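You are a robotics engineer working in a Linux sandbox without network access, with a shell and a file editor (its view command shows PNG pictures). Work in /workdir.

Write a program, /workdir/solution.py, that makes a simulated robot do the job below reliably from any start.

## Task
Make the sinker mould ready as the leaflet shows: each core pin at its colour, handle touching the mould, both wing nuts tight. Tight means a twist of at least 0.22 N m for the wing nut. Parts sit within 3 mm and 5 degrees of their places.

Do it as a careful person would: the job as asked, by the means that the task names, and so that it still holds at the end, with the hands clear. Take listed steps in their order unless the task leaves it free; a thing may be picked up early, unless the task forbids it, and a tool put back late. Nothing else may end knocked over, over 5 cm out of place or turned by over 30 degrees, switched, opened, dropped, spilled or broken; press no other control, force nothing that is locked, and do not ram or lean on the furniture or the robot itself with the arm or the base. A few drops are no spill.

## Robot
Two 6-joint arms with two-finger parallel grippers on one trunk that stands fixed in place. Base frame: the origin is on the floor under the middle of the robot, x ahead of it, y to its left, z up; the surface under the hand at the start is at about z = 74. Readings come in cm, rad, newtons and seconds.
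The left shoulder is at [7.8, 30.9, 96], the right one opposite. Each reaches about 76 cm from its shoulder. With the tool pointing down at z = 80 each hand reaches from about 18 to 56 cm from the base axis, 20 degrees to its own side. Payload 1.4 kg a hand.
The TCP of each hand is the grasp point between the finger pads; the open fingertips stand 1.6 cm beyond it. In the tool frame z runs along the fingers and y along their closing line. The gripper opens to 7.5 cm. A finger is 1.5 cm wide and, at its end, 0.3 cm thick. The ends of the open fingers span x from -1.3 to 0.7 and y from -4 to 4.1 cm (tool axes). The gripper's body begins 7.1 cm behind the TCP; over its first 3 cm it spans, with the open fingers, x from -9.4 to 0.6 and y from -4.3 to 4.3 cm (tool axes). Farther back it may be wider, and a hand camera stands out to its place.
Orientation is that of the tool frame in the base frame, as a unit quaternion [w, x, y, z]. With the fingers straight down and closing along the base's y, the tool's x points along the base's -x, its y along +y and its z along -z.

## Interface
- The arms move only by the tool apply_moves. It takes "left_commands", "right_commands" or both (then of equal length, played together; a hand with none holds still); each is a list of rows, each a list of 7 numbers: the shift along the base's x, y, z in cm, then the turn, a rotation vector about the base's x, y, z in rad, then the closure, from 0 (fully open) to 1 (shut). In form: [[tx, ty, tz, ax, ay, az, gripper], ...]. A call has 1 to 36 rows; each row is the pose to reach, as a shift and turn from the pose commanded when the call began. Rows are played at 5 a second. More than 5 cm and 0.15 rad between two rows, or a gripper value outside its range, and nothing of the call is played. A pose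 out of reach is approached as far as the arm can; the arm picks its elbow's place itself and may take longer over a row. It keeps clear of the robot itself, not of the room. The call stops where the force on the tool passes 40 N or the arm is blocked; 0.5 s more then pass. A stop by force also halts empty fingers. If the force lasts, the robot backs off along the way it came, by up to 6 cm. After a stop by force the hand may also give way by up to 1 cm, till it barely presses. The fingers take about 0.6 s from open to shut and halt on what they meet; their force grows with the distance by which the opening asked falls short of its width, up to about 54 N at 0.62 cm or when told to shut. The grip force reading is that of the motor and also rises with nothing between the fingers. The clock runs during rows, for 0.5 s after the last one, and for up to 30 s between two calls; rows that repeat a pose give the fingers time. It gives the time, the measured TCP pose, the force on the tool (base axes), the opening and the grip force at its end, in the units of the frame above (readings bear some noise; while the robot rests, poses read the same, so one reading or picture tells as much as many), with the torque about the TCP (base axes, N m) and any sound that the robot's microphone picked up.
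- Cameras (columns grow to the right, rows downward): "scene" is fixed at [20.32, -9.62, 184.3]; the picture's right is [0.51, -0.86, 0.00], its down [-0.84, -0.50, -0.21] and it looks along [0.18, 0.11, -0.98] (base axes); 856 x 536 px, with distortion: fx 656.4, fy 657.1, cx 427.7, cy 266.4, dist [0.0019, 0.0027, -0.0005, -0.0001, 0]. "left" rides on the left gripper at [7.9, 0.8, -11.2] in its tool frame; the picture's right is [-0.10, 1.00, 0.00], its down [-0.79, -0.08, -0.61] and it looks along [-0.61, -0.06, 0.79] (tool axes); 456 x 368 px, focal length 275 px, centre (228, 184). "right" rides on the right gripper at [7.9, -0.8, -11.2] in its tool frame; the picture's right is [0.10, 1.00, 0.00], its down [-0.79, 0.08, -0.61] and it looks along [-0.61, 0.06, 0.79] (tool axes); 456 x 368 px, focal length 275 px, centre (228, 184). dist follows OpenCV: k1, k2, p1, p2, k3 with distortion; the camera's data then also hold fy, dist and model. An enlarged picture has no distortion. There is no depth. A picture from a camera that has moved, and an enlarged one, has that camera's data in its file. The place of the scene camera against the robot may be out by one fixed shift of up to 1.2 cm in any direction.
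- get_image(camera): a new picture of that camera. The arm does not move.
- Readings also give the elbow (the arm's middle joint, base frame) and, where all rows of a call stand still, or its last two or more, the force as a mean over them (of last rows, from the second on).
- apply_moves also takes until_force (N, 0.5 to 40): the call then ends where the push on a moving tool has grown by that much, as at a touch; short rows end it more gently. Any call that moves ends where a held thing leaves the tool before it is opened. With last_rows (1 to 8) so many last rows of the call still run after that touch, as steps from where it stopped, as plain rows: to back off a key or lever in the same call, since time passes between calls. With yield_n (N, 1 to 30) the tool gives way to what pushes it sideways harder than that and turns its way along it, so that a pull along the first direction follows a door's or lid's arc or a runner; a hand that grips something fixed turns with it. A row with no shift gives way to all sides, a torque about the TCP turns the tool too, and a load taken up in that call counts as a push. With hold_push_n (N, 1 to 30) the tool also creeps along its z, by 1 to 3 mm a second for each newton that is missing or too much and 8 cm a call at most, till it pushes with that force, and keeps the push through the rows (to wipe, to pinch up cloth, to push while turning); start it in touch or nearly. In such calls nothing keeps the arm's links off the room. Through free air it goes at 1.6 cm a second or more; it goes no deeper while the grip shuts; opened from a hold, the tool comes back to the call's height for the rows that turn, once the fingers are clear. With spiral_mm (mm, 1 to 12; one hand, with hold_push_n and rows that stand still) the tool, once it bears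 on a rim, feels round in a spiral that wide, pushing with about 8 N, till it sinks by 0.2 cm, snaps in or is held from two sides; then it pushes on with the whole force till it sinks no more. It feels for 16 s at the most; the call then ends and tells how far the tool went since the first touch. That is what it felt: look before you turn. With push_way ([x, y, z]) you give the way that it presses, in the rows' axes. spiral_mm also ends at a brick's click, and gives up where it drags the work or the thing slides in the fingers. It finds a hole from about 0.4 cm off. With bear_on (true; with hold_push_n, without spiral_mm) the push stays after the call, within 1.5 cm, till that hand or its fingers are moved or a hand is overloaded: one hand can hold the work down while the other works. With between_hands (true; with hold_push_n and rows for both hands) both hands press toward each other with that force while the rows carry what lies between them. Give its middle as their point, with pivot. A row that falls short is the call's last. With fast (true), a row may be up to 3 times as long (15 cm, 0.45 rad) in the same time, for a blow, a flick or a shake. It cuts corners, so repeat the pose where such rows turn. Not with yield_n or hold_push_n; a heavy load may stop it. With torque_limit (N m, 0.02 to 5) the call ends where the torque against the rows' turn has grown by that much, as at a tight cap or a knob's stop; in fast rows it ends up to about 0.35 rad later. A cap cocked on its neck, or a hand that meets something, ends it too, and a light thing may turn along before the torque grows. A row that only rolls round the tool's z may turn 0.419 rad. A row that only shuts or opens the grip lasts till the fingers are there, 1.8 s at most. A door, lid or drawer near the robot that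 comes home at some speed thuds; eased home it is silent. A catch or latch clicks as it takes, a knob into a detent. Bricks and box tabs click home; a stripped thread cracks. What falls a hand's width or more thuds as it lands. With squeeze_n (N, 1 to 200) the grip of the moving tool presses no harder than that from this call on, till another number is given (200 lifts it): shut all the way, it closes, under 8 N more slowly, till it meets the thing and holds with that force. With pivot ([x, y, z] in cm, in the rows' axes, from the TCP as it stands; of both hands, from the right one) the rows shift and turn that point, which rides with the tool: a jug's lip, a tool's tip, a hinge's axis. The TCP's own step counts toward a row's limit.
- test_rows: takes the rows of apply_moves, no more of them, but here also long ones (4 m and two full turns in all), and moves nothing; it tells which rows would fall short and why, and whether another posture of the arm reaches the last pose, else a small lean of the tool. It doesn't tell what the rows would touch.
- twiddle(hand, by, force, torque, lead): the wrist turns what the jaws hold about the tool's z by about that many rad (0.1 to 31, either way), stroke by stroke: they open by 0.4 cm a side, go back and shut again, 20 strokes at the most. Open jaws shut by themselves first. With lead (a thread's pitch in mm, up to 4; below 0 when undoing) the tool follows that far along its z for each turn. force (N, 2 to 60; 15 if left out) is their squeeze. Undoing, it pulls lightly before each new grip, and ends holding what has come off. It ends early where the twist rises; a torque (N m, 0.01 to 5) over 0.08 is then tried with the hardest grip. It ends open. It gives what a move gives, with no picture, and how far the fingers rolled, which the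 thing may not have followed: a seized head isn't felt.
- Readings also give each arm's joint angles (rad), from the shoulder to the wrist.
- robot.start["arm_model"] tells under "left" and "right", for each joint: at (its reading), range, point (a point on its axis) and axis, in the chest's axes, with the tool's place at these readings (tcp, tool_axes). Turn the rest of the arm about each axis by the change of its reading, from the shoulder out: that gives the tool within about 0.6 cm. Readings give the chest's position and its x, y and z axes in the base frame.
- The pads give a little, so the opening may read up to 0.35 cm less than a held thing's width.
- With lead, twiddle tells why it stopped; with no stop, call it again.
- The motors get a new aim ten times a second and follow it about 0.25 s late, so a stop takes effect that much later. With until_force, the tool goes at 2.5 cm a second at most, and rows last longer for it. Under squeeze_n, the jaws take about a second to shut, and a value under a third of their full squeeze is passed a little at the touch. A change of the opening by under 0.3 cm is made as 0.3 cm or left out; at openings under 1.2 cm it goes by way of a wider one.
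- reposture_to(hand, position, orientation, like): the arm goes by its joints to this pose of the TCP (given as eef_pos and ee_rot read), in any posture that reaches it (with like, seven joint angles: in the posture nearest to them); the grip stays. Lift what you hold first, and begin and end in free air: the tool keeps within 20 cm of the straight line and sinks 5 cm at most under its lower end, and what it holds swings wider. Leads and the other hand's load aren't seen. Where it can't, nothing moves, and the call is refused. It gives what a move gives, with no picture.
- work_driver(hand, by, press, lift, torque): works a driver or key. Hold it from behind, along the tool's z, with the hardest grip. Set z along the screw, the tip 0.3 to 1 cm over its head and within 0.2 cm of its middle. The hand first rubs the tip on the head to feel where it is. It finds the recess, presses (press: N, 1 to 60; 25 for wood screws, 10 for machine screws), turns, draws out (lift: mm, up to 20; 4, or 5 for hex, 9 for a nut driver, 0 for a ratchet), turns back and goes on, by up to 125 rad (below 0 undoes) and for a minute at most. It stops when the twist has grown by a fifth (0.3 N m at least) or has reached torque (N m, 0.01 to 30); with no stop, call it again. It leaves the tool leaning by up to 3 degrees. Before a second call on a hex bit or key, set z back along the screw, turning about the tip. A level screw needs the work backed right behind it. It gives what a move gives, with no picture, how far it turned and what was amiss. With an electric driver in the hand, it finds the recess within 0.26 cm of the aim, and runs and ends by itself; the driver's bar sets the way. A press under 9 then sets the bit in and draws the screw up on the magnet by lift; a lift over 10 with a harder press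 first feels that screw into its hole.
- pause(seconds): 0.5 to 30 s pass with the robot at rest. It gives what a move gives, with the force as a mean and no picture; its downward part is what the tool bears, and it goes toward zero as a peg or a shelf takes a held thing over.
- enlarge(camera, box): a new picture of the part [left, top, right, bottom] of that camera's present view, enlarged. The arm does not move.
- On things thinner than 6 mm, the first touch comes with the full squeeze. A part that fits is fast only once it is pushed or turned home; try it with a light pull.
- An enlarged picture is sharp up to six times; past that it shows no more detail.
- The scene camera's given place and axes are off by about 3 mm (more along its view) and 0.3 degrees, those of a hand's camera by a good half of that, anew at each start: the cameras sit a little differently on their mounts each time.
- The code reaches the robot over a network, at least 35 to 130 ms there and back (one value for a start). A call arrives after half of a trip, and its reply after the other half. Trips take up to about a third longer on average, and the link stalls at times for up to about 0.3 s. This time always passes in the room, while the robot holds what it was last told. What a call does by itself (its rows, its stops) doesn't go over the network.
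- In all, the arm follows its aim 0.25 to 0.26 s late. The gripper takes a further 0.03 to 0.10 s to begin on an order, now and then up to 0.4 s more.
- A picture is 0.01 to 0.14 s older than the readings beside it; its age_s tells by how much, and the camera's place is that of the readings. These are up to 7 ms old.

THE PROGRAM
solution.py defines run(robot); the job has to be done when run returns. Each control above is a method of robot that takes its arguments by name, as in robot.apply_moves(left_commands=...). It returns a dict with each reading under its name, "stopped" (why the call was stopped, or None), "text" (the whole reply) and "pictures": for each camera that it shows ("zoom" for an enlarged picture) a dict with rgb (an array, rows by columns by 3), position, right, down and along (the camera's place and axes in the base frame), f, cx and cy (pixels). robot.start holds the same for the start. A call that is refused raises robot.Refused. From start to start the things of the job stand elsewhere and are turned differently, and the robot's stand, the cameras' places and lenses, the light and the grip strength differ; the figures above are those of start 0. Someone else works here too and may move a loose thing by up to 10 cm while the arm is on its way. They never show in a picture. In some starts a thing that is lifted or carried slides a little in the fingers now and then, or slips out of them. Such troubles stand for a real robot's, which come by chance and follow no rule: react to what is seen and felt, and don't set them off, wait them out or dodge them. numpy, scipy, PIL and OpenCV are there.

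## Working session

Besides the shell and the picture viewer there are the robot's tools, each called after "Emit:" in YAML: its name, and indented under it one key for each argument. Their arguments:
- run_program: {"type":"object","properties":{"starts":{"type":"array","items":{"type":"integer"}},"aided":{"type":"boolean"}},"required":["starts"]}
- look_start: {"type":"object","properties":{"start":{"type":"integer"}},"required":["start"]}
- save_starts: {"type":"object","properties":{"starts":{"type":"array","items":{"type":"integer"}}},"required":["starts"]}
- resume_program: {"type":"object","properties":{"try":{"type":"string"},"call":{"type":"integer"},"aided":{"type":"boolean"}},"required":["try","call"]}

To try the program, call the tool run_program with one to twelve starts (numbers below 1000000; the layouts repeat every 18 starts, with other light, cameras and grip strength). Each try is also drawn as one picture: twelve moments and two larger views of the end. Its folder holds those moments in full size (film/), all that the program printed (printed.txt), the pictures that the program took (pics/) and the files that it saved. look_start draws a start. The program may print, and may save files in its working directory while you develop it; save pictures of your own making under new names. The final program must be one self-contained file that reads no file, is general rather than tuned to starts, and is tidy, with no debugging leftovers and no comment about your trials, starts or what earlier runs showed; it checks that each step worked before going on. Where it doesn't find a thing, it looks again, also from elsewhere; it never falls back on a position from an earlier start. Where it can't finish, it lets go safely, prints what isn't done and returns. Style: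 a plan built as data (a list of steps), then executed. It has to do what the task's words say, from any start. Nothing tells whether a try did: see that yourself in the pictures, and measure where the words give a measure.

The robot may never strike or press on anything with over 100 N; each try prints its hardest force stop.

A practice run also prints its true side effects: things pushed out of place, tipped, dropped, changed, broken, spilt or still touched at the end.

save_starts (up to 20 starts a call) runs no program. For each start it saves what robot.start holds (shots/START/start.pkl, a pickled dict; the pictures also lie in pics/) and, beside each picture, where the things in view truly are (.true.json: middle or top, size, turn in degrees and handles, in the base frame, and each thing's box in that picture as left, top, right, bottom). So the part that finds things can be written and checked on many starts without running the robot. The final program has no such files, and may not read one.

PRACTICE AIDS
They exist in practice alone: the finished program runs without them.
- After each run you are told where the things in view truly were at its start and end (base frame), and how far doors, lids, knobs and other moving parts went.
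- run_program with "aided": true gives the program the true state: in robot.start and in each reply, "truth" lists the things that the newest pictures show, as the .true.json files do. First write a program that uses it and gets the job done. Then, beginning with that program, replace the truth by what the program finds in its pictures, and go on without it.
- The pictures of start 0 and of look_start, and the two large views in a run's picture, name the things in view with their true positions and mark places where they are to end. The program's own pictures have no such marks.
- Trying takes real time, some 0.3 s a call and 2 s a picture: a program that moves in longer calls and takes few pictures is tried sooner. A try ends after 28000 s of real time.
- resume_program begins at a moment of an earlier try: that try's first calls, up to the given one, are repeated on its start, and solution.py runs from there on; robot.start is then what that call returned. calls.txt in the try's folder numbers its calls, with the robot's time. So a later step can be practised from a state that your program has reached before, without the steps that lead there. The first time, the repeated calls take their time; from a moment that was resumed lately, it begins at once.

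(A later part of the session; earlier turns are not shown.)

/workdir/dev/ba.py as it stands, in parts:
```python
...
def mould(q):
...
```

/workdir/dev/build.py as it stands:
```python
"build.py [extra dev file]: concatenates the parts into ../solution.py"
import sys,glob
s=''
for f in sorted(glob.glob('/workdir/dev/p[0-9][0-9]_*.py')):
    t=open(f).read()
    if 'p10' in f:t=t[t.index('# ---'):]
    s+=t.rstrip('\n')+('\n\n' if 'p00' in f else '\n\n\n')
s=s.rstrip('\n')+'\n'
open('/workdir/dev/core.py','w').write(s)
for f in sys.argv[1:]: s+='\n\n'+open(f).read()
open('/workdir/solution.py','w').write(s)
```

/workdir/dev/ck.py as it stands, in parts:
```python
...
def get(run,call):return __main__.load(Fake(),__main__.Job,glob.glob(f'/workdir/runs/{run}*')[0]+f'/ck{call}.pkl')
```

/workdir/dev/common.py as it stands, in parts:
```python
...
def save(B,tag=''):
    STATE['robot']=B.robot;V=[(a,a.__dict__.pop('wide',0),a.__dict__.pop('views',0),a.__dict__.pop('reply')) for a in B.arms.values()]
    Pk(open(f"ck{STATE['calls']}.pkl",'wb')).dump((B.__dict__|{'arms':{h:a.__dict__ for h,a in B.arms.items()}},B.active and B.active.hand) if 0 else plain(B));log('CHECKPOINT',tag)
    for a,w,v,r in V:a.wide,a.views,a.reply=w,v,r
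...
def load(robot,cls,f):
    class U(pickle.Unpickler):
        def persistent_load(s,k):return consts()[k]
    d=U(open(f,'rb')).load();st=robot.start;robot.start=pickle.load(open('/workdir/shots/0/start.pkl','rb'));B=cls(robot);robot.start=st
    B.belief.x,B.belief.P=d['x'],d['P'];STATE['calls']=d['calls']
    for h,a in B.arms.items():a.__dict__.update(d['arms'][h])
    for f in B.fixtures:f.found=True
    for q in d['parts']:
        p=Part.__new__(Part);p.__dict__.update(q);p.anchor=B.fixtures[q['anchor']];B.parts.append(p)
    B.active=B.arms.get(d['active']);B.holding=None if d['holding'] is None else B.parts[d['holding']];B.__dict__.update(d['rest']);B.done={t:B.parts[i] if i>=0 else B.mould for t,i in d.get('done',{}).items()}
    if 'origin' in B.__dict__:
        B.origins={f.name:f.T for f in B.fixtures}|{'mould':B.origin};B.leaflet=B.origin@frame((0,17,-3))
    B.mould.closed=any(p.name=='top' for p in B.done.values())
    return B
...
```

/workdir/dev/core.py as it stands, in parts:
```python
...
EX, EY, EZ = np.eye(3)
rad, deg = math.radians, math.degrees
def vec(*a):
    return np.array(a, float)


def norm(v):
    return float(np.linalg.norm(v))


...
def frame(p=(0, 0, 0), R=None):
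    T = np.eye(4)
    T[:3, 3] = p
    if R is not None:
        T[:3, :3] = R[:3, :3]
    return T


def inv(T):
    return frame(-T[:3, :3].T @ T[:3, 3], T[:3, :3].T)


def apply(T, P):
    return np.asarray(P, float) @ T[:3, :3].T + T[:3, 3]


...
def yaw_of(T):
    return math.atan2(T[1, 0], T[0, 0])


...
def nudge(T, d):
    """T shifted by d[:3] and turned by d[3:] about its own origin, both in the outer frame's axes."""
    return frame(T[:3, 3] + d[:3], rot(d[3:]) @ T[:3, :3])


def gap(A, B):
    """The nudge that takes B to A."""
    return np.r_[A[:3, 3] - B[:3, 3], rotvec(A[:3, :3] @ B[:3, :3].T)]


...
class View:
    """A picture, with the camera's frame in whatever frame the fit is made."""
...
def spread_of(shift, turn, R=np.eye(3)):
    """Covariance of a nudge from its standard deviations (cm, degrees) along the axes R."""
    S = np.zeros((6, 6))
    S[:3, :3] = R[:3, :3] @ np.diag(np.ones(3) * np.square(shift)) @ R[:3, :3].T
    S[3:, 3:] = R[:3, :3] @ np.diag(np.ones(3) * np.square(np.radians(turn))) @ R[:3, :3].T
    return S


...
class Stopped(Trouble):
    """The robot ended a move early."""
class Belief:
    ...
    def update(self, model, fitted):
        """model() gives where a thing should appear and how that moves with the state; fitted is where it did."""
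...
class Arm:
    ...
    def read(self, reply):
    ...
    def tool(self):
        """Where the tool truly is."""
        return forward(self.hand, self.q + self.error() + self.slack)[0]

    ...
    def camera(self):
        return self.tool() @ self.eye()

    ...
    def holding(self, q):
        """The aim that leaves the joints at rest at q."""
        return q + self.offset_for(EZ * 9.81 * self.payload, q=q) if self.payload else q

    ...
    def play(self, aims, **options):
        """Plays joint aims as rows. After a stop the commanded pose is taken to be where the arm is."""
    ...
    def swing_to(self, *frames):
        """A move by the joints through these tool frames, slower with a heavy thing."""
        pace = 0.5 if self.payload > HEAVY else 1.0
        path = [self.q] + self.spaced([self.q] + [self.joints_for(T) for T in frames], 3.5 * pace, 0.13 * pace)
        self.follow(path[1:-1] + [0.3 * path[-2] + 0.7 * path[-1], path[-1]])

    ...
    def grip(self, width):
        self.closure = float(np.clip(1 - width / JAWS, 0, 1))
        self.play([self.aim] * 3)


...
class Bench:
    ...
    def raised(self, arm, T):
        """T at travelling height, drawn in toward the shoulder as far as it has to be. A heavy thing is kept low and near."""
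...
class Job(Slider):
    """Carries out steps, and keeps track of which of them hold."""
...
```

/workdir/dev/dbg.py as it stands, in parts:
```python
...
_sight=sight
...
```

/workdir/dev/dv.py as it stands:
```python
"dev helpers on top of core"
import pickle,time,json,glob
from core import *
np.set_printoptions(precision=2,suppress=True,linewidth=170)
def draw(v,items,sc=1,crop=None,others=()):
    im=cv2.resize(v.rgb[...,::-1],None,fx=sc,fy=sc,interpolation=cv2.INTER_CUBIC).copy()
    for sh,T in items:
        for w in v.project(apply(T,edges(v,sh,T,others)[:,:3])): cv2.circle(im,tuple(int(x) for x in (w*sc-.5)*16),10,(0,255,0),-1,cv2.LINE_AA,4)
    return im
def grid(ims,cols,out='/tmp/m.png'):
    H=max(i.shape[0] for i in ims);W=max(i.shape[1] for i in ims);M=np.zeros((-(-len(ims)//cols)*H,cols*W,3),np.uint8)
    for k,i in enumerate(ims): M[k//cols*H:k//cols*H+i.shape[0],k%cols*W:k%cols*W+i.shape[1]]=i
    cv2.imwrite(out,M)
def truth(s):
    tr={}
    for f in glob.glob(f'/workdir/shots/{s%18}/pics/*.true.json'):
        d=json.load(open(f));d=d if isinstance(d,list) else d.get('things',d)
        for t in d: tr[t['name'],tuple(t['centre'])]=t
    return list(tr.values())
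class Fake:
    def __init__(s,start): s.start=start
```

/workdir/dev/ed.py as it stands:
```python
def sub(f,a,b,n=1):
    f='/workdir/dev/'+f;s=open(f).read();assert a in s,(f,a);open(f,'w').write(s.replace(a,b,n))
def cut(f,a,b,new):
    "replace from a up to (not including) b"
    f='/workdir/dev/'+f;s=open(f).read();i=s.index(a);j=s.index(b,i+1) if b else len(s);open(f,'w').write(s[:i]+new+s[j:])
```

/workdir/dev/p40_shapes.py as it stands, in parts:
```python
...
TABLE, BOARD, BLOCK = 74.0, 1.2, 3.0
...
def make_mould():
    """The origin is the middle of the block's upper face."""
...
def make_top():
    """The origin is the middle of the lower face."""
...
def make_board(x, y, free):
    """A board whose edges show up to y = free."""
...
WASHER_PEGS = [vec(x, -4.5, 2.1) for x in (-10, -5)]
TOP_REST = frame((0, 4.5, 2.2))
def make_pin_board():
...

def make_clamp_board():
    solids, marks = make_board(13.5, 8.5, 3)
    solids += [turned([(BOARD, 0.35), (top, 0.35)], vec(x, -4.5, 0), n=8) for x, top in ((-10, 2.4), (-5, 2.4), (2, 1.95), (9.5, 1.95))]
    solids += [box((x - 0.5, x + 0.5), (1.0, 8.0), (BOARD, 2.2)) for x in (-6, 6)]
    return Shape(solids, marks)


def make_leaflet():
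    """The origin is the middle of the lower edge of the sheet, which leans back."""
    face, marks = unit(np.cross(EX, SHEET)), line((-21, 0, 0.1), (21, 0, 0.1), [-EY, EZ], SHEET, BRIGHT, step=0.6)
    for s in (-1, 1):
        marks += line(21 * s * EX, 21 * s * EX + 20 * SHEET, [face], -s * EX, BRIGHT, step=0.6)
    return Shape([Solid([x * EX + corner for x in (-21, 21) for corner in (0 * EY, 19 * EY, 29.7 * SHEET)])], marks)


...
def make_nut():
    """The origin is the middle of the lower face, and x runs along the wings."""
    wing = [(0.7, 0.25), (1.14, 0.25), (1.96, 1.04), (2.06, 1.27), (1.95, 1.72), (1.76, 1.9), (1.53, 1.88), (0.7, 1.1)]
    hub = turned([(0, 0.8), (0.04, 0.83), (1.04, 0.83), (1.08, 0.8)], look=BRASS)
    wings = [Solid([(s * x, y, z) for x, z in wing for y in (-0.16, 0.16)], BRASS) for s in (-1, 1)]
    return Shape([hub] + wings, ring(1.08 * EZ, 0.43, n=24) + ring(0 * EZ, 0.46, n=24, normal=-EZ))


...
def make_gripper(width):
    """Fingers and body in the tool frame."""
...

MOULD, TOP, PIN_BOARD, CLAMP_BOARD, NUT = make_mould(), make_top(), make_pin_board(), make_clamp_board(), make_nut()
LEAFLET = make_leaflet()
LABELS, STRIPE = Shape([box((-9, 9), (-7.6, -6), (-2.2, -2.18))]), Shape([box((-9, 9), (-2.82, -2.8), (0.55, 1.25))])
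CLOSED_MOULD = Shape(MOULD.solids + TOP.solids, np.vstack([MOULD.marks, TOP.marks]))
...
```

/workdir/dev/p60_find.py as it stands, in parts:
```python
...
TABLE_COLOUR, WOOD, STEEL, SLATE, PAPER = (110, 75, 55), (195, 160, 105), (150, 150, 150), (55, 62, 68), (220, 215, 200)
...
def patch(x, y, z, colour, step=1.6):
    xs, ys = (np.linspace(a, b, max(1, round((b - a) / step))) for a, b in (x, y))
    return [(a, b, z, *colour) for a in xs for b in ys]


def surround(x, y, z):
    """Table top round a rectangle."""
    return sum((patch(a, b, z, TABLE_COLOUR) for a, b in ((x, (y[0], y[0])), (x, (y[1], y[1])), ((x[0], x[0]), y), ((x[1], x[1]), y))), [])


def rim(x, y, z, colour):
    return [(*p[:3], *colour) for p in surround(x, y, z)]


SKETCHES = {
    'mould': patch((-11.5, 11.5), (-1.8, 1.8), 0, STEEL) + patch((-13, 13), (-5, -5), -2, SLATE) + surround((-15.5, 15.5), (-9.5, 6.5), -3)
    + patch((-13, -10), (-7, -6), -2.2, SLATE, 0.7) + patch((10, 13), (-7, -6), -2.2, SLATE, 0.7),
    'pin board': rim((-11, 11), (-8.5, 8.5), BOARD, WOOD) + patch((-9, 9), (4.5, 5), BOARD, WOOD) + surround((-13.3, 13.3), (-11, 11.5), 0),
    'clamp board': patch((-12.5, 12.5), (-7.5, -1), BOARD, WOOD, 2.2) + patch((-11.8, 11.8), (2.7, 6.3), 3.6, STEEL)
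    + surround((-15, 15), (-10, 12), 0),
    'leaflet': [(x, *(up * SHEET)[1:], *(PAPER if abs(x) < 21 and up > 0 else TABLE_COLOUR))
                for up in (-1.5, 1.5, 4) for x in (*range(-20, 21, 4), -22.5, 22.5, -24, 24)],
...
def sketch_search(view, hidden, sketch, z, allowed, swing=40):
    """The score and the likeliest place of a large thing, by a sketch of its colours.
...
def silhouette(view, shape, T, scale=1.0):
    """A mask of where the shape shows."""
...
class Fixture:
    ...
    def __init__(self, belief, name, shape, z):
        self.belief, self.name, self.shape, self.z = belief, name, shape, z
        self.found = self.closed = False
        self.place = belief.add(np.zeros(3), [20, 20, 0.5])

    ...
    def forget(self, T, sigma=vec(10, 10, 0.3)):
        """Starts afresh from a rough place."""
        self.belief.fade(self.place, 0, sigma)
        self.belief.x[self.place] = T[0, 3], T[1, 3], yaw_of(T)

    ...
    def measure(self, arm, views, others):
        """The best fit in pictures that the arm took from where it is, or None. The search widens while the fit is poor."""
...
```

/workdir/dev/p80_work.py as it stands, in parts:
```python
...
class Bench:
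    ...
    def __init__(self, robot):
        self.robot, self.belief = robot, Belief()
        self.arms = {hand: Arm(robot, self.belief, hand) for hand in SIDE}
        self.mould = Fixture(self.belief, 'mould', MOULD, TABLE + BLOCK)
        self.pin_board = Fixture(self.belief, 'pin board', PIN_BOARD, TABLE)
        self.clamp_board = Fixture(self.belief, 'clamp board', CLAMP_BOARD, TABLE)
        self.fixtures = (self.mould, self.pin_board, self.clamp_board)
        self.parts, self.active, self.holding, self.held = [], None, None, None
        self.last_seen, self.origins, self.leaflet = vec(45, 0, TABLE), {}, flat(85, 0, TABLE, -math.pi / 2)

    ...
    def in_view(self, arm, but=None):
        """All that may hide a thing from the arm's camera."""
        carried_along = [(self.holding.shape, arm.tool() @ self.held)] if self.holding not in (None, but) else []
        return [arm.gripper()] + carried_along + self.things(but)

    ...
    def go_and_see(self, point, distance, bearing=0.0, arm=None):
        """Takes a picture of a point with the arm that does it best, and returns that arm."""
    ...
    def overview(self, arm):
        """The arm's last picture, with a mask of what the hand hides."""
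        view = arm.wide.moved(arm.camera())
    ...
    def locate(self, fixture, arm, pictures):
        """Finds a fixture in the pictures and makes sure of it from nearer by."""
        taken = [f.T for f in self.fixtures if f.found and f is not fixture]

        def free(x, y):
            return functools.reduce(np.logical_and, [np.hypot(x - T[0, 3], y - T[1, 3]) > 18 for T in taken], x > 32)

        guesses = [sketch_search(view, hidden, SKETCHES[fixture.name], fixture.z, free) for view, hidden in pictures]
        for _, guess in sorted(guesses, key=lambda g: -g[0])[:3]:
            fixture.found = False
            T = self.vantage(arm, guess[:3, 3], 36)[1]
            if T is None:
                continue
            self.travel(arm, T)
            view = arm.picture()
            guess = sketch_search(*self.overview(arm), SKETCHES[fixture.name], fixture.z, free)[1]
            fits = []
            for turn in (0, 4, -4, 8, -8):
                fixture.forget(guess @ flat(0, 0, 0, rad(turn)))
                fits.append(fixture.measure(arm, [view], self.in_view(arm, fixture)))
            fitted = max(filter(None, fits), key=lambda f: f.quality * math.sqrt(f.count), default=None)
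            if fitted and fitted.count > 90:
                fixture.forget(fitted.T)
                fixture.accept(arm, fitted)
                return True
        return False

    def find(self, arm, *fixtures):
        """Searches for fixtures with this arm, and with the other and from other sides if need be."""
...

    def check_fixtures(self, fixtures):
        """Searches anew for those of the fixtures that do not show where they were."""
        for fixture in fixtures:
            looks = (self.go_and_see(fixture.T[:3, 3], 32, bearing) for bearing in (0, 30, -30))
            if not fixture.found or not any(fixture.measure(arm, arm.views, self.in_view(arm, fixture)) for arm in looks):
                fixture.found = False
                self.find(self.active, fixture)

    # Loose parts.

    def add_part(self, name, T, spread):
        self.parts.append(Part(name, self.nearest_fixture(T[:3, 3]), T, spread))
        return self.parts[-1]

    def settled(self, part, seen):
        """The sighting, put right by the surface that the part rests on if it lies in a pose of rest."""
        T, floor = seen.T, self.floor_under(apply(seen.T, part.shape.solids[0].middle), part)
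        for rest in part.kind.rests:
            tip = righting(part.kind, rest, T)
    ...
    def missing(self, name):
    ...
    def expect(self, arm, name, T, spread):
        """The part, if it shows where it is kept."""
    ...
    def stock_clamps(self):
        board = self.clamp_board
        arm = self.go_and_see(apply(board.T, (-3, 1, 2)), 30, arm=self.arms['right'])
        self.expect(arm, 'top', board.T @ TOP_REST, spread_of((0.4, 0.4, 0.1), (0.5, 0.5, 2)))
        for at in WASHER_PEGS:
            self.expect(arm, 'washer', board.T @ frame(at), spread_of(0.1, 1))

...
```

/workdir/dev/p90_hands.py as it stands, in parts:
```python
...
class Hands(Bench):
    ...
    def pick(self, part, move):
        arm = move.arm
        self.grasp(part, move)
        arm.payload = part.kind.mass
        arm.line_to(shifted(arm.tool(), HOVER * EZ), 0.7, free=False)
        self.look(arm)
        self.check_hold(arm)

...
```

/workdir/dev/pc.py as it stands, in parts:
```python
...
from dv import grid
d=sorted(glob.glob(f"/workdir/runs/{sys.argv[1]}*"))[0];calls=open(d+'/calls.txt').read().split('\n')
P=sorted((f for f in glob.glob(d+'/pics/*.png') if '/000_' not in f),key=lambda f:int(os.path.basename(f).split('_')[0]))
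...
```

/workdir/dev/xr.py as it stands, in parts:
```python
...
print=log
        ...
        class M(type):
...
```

```bash
cd /workdir/runs/046_start139; awk '$2>940 && $2<1090' calls.txt | awk '{printf "%s:%s ", $1, substr($4,1,3)}'; ls pics | wc -l; ls pics | tail -3; cat pics/$(ls pics | grep json | tail -1)
```

```text
777:app 778:rep 779:get 780:app 781:get 782:app 783:get 784:app 785:get 786:app 787:get 788:app 789:app 790:get 791:app 792:get 793:app 794:app 795:app 796:app 797:app 798:app 799:app 800:app 801:app 802:get 803:enl 804:app 805:get 806:enl 807:app 808:app 809:app 810:app 811:app 812:app 813:rep 814:get 815:app 816:get 817:enl 818:enl 819:enl 820:enl 821:enl 822:enl 823:enl 824:enl 825:app 826:get 827:app 828:app 829:app 830:app 831:app 832:app 833:app 834:app 835:app 836:rep 837:app 838:get 839:app 840:get 841:app 842:get 843:app 844:get 845:app 846:get 847:app 848:get 849:app 850:get 851:app 852:get 853:app 854:get 855:app 856:rep 857:app 858:get 859:app 860:get 861:app 862:get 863:app 864:get 865:app 866:get 867:app 868:get 869:app 870:rep 871:app 872:get 873:app 882
994_right.png
996_right.json
996_right.png
{"position": [48.7, -22.04, 92.16], "right": [-0.2669, 0.9605, -0.0787], "down": [0.1709, 0.1276, 0.977], "along": [0.9485, 0.2472, -0.1982], "f": 274.9, "cx": 228.0, "cy": 184.0, "age_s": 0.041}
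```

```bash
cd /workdir/dev; ./r pc.py 046_start139 4 826 838 840 842 844 846 848 850 852 854 858 860; cp /tmp/m.png /tmp/m1.png; ./r pc.py 047_start139 4 871 882 884 886 o886 888; cat rp.py ck.py
```

```text
"replay: R=Replay(run); ns=R.code() (that run's code); R.go(ns,from_call,to_call). Pictures and replies are the recorded ones."
import glob,os,json,pickle,cv2,numpy as np,tempfile
class End(BaseException):pass
def pic(f):
    d=json.load(open(f[:-4]+'.json'));d['rgb']=cv2.imread(f)[...,::-1].copy();return d
class Replay:
    class Refused(Exception):pass
    def __init__(s,run):
        s.d=glob.glob(f'/workdir/runs/{run}*')[0];s.rec=pickle.load(open(s.d+'/rec.pkl','rb'))
        P=sorted((f for f in glob.glob(s.d+'/pics/*.png') if '/000_' not in f),key=lambda f:int(os.path.basename(f).split('_')[0]))
        s.files=dict(zip([i for i,r in enumerate(s.rec) if r[0] in('get_image','enlarge')],P));s.i=0;s.end=len(s.rec)
        for n in('apply_moves','get_image','enlarge','reposture_to','pause','twiddle'):setattr(s,n,lambda n=n,**k:s.call(n,k))
    def call(s,n,k):
        if s.i>=s.end or s.rec[s.i][0]!=n:print('replay ends at',s.i,n);raise End
        r=dict(s.rec[s.i][2],text='')
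        if s.i in s.files:r['pictures']={k['camera'] if n=='get_image' else 'zoom':pic(s.files[s.i])}
        s.i+=1;return r
    def code(s,f=None):
        os.chdir(tempfile.mkdtemp());ns={'__name__':'__main__'}
        t=open(f or s.d+'/solution.py').read();exec(t,ns);return ns
    def go(s,ns,a=0,b=None):
        s.i=a;s.end=b or len(s.rec);n=int(s.d.split('start')[1]);f=s.d+'/start.pkl'
        s.start=pickle.load(open(f if os.path.exists(f) else f'/workdir/shots/{n}/start.pkl','rb'))
        if a:s.start=dict(s.start,time_s=1.);open('/workdir/dev/resume.txt','w').write(f'{os.path.basename(s.d)}/ck{a}.pkl')
        if s.rec[0][2].get('truth'):s.start['truth']=s.rec[max(a-1,0)][2]['truth']
        import __main__;__main__.__dict__.update({k:v for k,v in ns.items() if isinstance(v,type)})
        try:ns['run'](s)
        except End:pass
"ck.get(run,call) -> Job from a checkpoint, with the current core.py"
import glob,pickle,os,tempfile,__main__
os.chdir(tempfile.mkdtemp())
exec(open('/workdir/dev/core.py').read(),__main__.__dict__);exec(open('/workdir/dev/common.py').read(),__main__.__dict__)
class Fake:
    start=None
    class Refused(Exception):pass
def get(run,call):return __main__.load(Fake(),__main__.Job,glob.glob(f'/workdir/runs/{run}*')[0]+f'/ck{call}.pkl')
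```

View /tmp/m1.png

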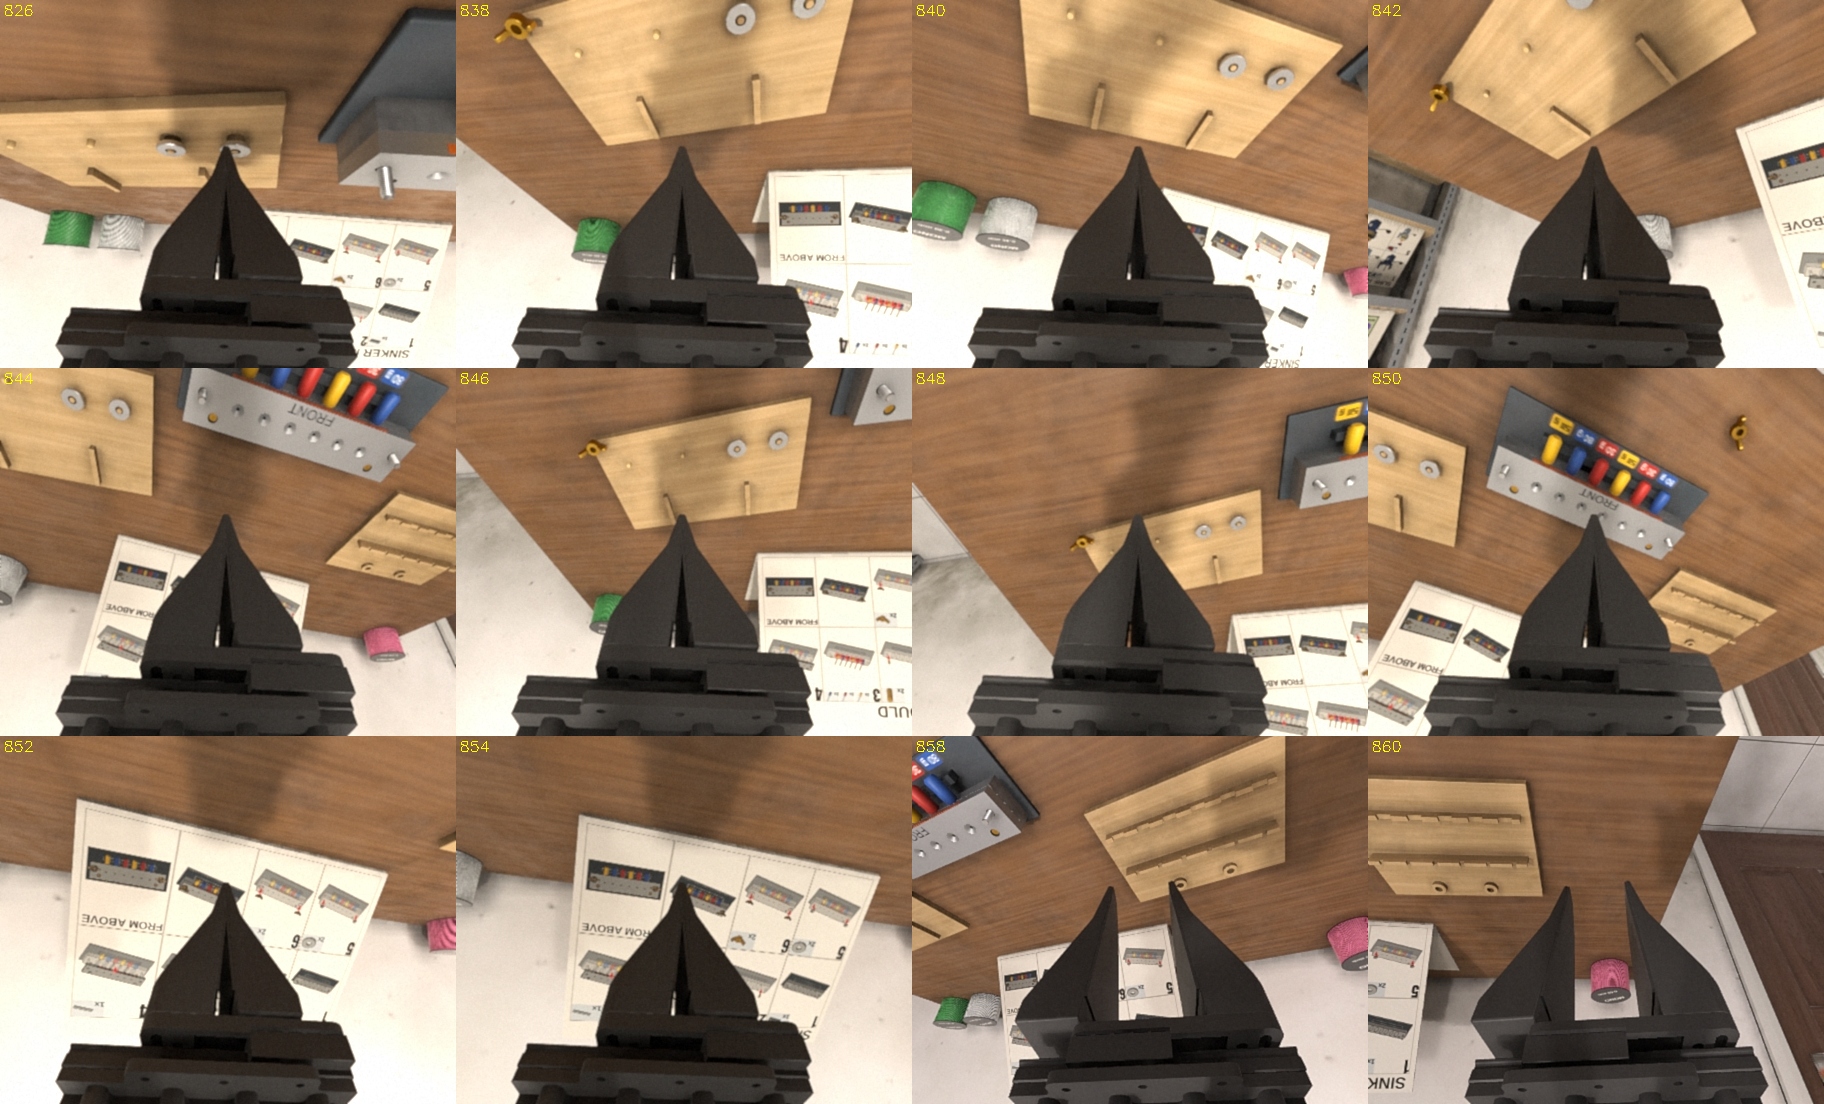

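View /tmp/m.png

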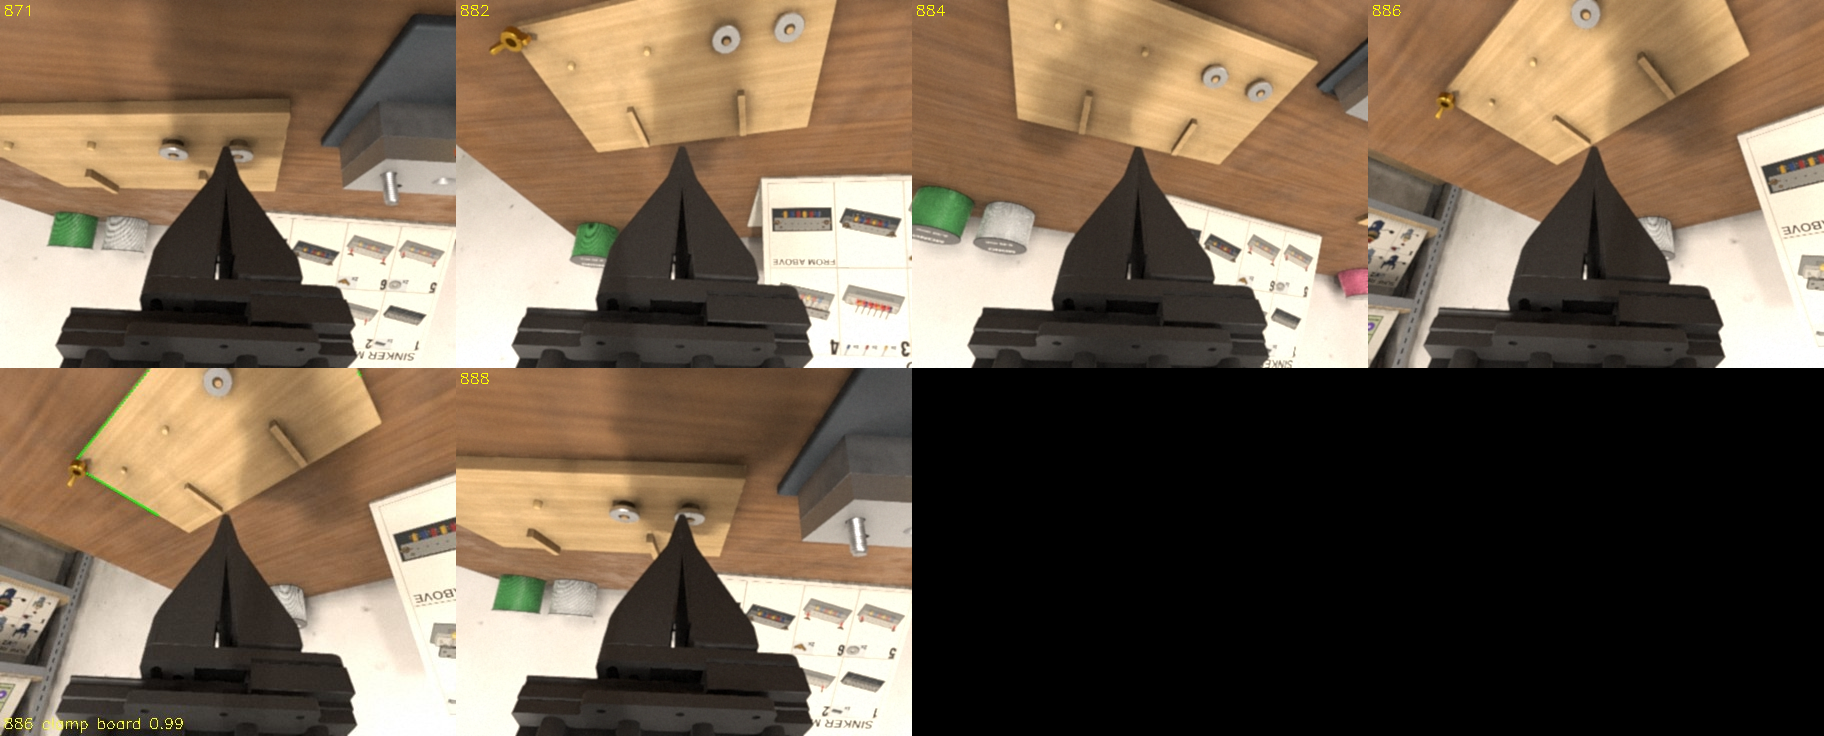

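```bash
cd /workdir/dev; cat > e.py <<'E'
from ed import *
sub('p40_shapes.py','''def make_clamp_board():
    solids, marks = make_board(13.5, 8.5, 3)
''','''def make_clamp_board(free):
    solids, marks = make_board(13.5, 8.5, free)
''')
sub('p40_shapes.py','''MOULD, TOP, PIN_BOARD, CLAMP_BOARD, NUT = make_mould(), make_top(), make_pin_board(), make_clamp_board(), make_nut()
LEAFLET = make_leaflet()
''','''MOULD, TOP, PIN_BOARD, NUT, LEAFLET = make_mould(), make_top(), make_pin_board(), make_nut(), make_leaflet()
CLAMP_BOARD, BARE_BOARD = make_clamp_board(3), make_clamp_board(8.5)  # With the top on it, and without.
''')
sub('p60_find.py','''    'leaflet': [(x,''','''    'bare board': rim((-12.5, 12.5), (-7.5, 7.5), BOARD, WOOD) + patch((-9, 9), (-2, 0), BOARD, WOOD) + surround((-15, 15), (-10, 10.5), 0),
    'leaflet': [(x,''')
sub('p60_find.py','''        self.belief, self.name, self.shape, self.z = belief, name, shape, z
''','''        self.belief, self.name, self.shape, self.sketch, self.z = belief, name, shape, SKETCHES[name], z
''')
sub('p80_work.py','sketch_search(view, hidden, SKETCHES[fixture.name], fixture.z, free)','sketch_search(view, hidden, fixture.sketch, fixture.z, free)')
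sub('p80_work.py','sketch_search(*self.overview(arm), SKETCHES[fixture.name], fixture.z, free)','sketch_search(*self.overview(arm), fixture.sketch, fixture.z, free)')
cut('p80_work.py','    def check_fixtures(','    # Loose parts.','''    def check_fixtures(self, fixtures):
        """Searches anew for those of the fixtures that do not show where they were."""
        for fixture in fixtures:
            looks = (self.go_and_see(apply(fixture.T, -2.5 * EY), *view) for view in ((32, 0), (36, 30), (36, -30)))
            if not any(fixture.measure(arm, arm.views, self.in_view(arm, fixture)) for arm in looks):
                last, fixture.found = fixture.T, False
                try:
                    self.find(self.active, fixture)
                except Trouble:
                    fixture.forget(last, vec(2, 2, rad(8)))
                    fixture.found = True
                    raise

    def top_is_off(self):
        """From now on all of the clamp board shows."""
        self.clamp_board.shape, self.clamp_board.sketch = BARE_BOARD, SKETCHES['bare board']

''')
sub('p80_work.py','''        for at in WASHER_PEGS:
            self.expect(arm, 'washer\'''','''        if self.missing('top'):
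            self.top_is_off()
        for at in WASHER_PEGS:
            self.expect(arm, 'washer\'''')
sub('p90_hands.py','''        arm.payload = part.kind.mass
''','''        if part.name == 'top':
            self.top_is_off()
        arm.payload = part.kind.mass
''')
sub('common.py','''    B.mould.closed=any(''','''    if any(p.name=='top' and norm(gap(p.T,B.clamp_board.T@TOP_REST)[:3])>2 for p in B.parts):B.top_is_off()
    B.mould.closed=any(''')
E
python e.py; python build.py xr.py; cat ed.py; cat > t37.py <<'E'
"bare board: sketch search and fit in the pictures of 046_start139 (read camera poses)"
import ck,json,glob,os
from __main__ import *
import __main__ as M
d='/workdir/runs/046_start139';calls=open(d+'/calls.txt').read().split('\n')
P=sorted((f for f in glob.glob(d+'/pics/*.png') if '/000_' not in f),key=lambda f:int(os.path.basename(f).split('_')[0]))
idx=[i+1 for i,l in enumerate(calls) if 'get_image' in l or 'enlarge' in l][-len(P):]
for c in (838,840,842,844,846,848,850):
    f=P[idx.index(c)];j=json.load(open(f[:-4]+'.json'));j['rgb']=cv2.imread(f)[...,::-1].copy()
    U,_,V=np.linalg.svd(np.array([j['right'],j['down'],j['along']]).T);v=View(j,frame(j['position'],U@V))
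    eye=nudge(ck.get('047_start139',869).arms['right'].lens,np.zeros(6));tool=v.camera@inv(eye);g=make_gripper(0.)
    hid=cv2.dilate(silhouette(v,g,tool),np.ones((7,7)))
    free=lambda x,y:(x>32)&(np.hypot(x-47,y+12)>18)&(np.hypot(x-61,y-20)>18)
    for n in('clamp board','bare board'):
        s,T=sketch_search(v,hid,SKETCHES[n],TABLE,free)
        F=M._sight(v,[(g,tool)],BARE_BOARD if n[0]=='b' else CLAMP_BOARD,T,spread_of(2,4),1.5)
        M.builtins.print(c,n,round(s,2),T[:2,3],round(deg(yaw_of(T))),round(F.quality,2),F.count,F.T[:3,3])
E
./r t37.py
```

```text
def sub(f,a,b,n=1):
    f='/workdir/dev/'+f;s=open(f).read();assert a in s,(f,a);open(f,'w').write(s.replace(a,b,n))
def cut(f,a,b,new):
    "replace from a up to (not including) b"
    f='/workdir/dev/'+f;s=open(f).read();i=s.index(a);j=s.index(b,i+1) if b else len(s);open(f,'w').write(s[:i]+new+s[j:])
838 clamp board 0.39 [ 87.8 -17.8] -94 0.92 86 [ 87.38 -18.63  72.78]
838 bare board 0.64 [ 59.  -41.8] -82 0.74 137 [ 58.79 -41.38  74.08]
840 clamp board 0.42 [ 77.4 -13. ] -114 0.09 13 [ 79.45 -13.88  74.37]
840 bare board 0.72 [ 59. -41.] -82 1.0 192 [ 58.09 -41.65  74.26]
842 clamp board 0.26 [ 57.4 -42.6] -82 0.89 63 [ 58.11 -42.35  73.87]
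842 bare board 0.6 [ 59.  -42.6] -82 0.78 134 [ 59.39 -42.88  72.88]
844 clamp board 0.47 [87.8 59.8] -130 0.83 15 [88.01 60.14 75.14]
844 bare board 0.55 [ 59.8 -41. ] -86 1.0 110 [ 58.72 -41.28  74.21]
846 clamp board 0.34 [ 76.6 -23.4] -66 0.14 20 [ 76.43 -23.39  74.93]
846 bare board 0.91 [ 59. -41.] -82 0.97 230 [ 58.06 -41.48  74.27]
848 clamp board 0.38 [ 79.  -15.4] -122 0.18 17 [ 80.42 -16.06  74.83]
848 bare board 0.68 [ 59. -41.] -78 0.94 164 [ 57.85 -41.44  74.15]
850 clamp board 0.38 [ 80.6 -19.4] -90 0.64 56 [ 80.85 -18.45  74.05]
850 bare board 0.49 [ 59.8 -41. ] -82 1.0 110 [ 58.78 -41.19  74.14]
```

```bash
cd /workdir/runs; for r in 039 040 041 042 043 045 047; do grep -H "\] X " ${r}_*/log.txt | sed 's/log.txt:\[\([0-9]*\) [0-9]*s\]/ \1/' | cut -c1-140; done; cat 046_*/printed.txt | sort | uniq -c
```

```text
042_start30/ 198 X pick Trouble('the dowel is not where it was')
042_start30/ 218 X pick Trouble('the dowel is not where it was')
042_start33/ 841 X pick Trouble('the nut is not where it was')
043_start102/ 898 X pick Trouble('there is no room for the fingers at the nut')
043_start107/ 742 X pick Trouble('the nut is not where it was')
043_start108/ 826 X pick Trouble('the fingers closed to 0.9 cm on the nut')
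043_start108/ 844 X pick Trouble('the nut is not where it was')
043_start108/ 858 X plan_route Trouble('neither arm can bring the nut to its place')
043_start108/ 864 X plan_route Trouble('neither arm can bring the nut to its place')
043_start108/ 878 X plan_route Trouble('neither arm can bring the nut to its place')
043_start108/ 884 X plan_route Trouble('neither arm can bring the nut to its place')
045_start114/ 970 X pick Trouble('the nut is not where it was')
045_start124/ 879 X pick Stopped('stopped in row 5 (right hand): the held thing left the tool; the commanded pose is now the measured one')
045_start124/ 1013 X pick Trouble('the nut is not where it was')
045_start144/ 804 X pick Stopped('stopped in row 3 (right hand): the force on the tool passed its limit at 40 N (the readings are from after
      1 Not done: clamp board in its place; left washer on its stud; right washer on its stud; left nut on its stud; right nut on its stud; left nut tight; right nut tight; mould in its place
     11 The mould is ready.
      2 clamp board in its place: the clamp board could not be found
      7 left washer on its stud: neither arm can bring the washer to its place
      1 sliding the clamp board: it is not where it was
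```

```bash
cd /workdir/dev; cat > xi.py <<'E'
# fault injection: lets parts fall on the way
_hover,INJ=Job.hover,{}
def hover(s,arm,goal):
    if not INJ:
        R=np.random.default_rng(int(abs(sum(s.robot.start['left_eef_pos']))*1000+abs(sum(s.robot.start['right_force']))*1e5));INJ['R']=R
        for k,n in(('dowel',2),('pin',6),('washer',2),('nut',2)):INJ[k]=int(R.integers(n)) if R.random()<0.75 else 99
        INJ['top']=0 if R.random()<0.25 else 99
        if s.robot.start['time_s']>0:INJ.update({k:99 for k in INJ if k!='R'})
        log('INJECT',{k:v for k,v in INJ.items() if k!='R' and v<99})
    k=s.holding.kind.name;INJ[k]-=1
    if INJ[k]==-1:
        a,b=s.raised(arm,arm.tool()),s.raised(arm,s.mould.T@goal@inv(s.held));t=INJ['R'].uniform(-0.25,0.95)
        if t>0:arm.swing_to(a,nudge(a,gap(b,a)*t))
        arm.grip(arm.width+1.5);arm.play([arm.aim]*2);arm.grip(0);log('DROPPED',s.holding.name,round(t,2),arm.tool()[:3,3],apply(inv(s.mould.T),arm.tool()[:3,3]));save(s,'dropped')
        raise Stopped('the held thing left the tool')
    _hover(s,arm,goal)
Job.hover=hover
E
python build.py xr.py xi.py; cat S
```

```text
#!/usr/bin/env python
"S run: one line a step, with the troubles"
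import sys,glob,re
for d in sorted(glob.glob(f'/workdir/runs/{sys.argv[1]}*')):
    out=[];last=None;cnt={}
    def flush():
        if cnt:out.append('('+','.join(f'{k}{v}' for k,v in cnt.items())+')');cnt.clear()
    for l in open(d+'/log.txt'):
        m=re.match(r'\[(\d+) (\d+)s\] (.*)',l)
        if not m:
            if 'Error' in l:out.append('\n  '+l.strip())
            continue
        n,t,x=m.groups()
        x=re.sub(r'stops so far: \d+, the hardest at \d+ N( / )?','',x)
        if re.match(r'  ! \w+ *$',x):continue
        if 'out of reach' in x:cnt['oor']=cnt.get('oor',0)+1;continue
        if x.startswith('CHECKPOINT'):
            flush();w=x.split()[2:];out.append(f"{n}:{w[-1] if 'groove' in x else w[0][0]+w[1][0]+('T' if 'tight' in x else '')}")
        elif x.startswith('< '):
            k=x.split()[1]
            if k in('touched','set_down','press','regrip','take_hold','drag','check_fixtures','put_aside'):cnt[k[:5]]=cnt.get(k[:5],0)+1
        elif x.startswith('recognise'):cnt['rec']=cnt.get('rec',0)+1
        elif x.startswith('SURPRISE'):cnt['SURP']=cnt.get('SURP',0)+1
        elif x.startswith('  !'):
            if 'torque' in x:cnt['tq']=cnt.get('tq',0)+1
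            else:flush();out.append(f'\n  {n} {x[4:110]}\n  ')
        elif not x.startswith(('  ','>','X ')):flush();out.append(f'\n  {n} {x[:140]}\n  ')
    flush();print('==',d.split('/')[-1],f'{n} calls {t}s\n  '+re.sub(r'\n\s*\n','\n',' '.join(out)).rstrip()[:2200])
```

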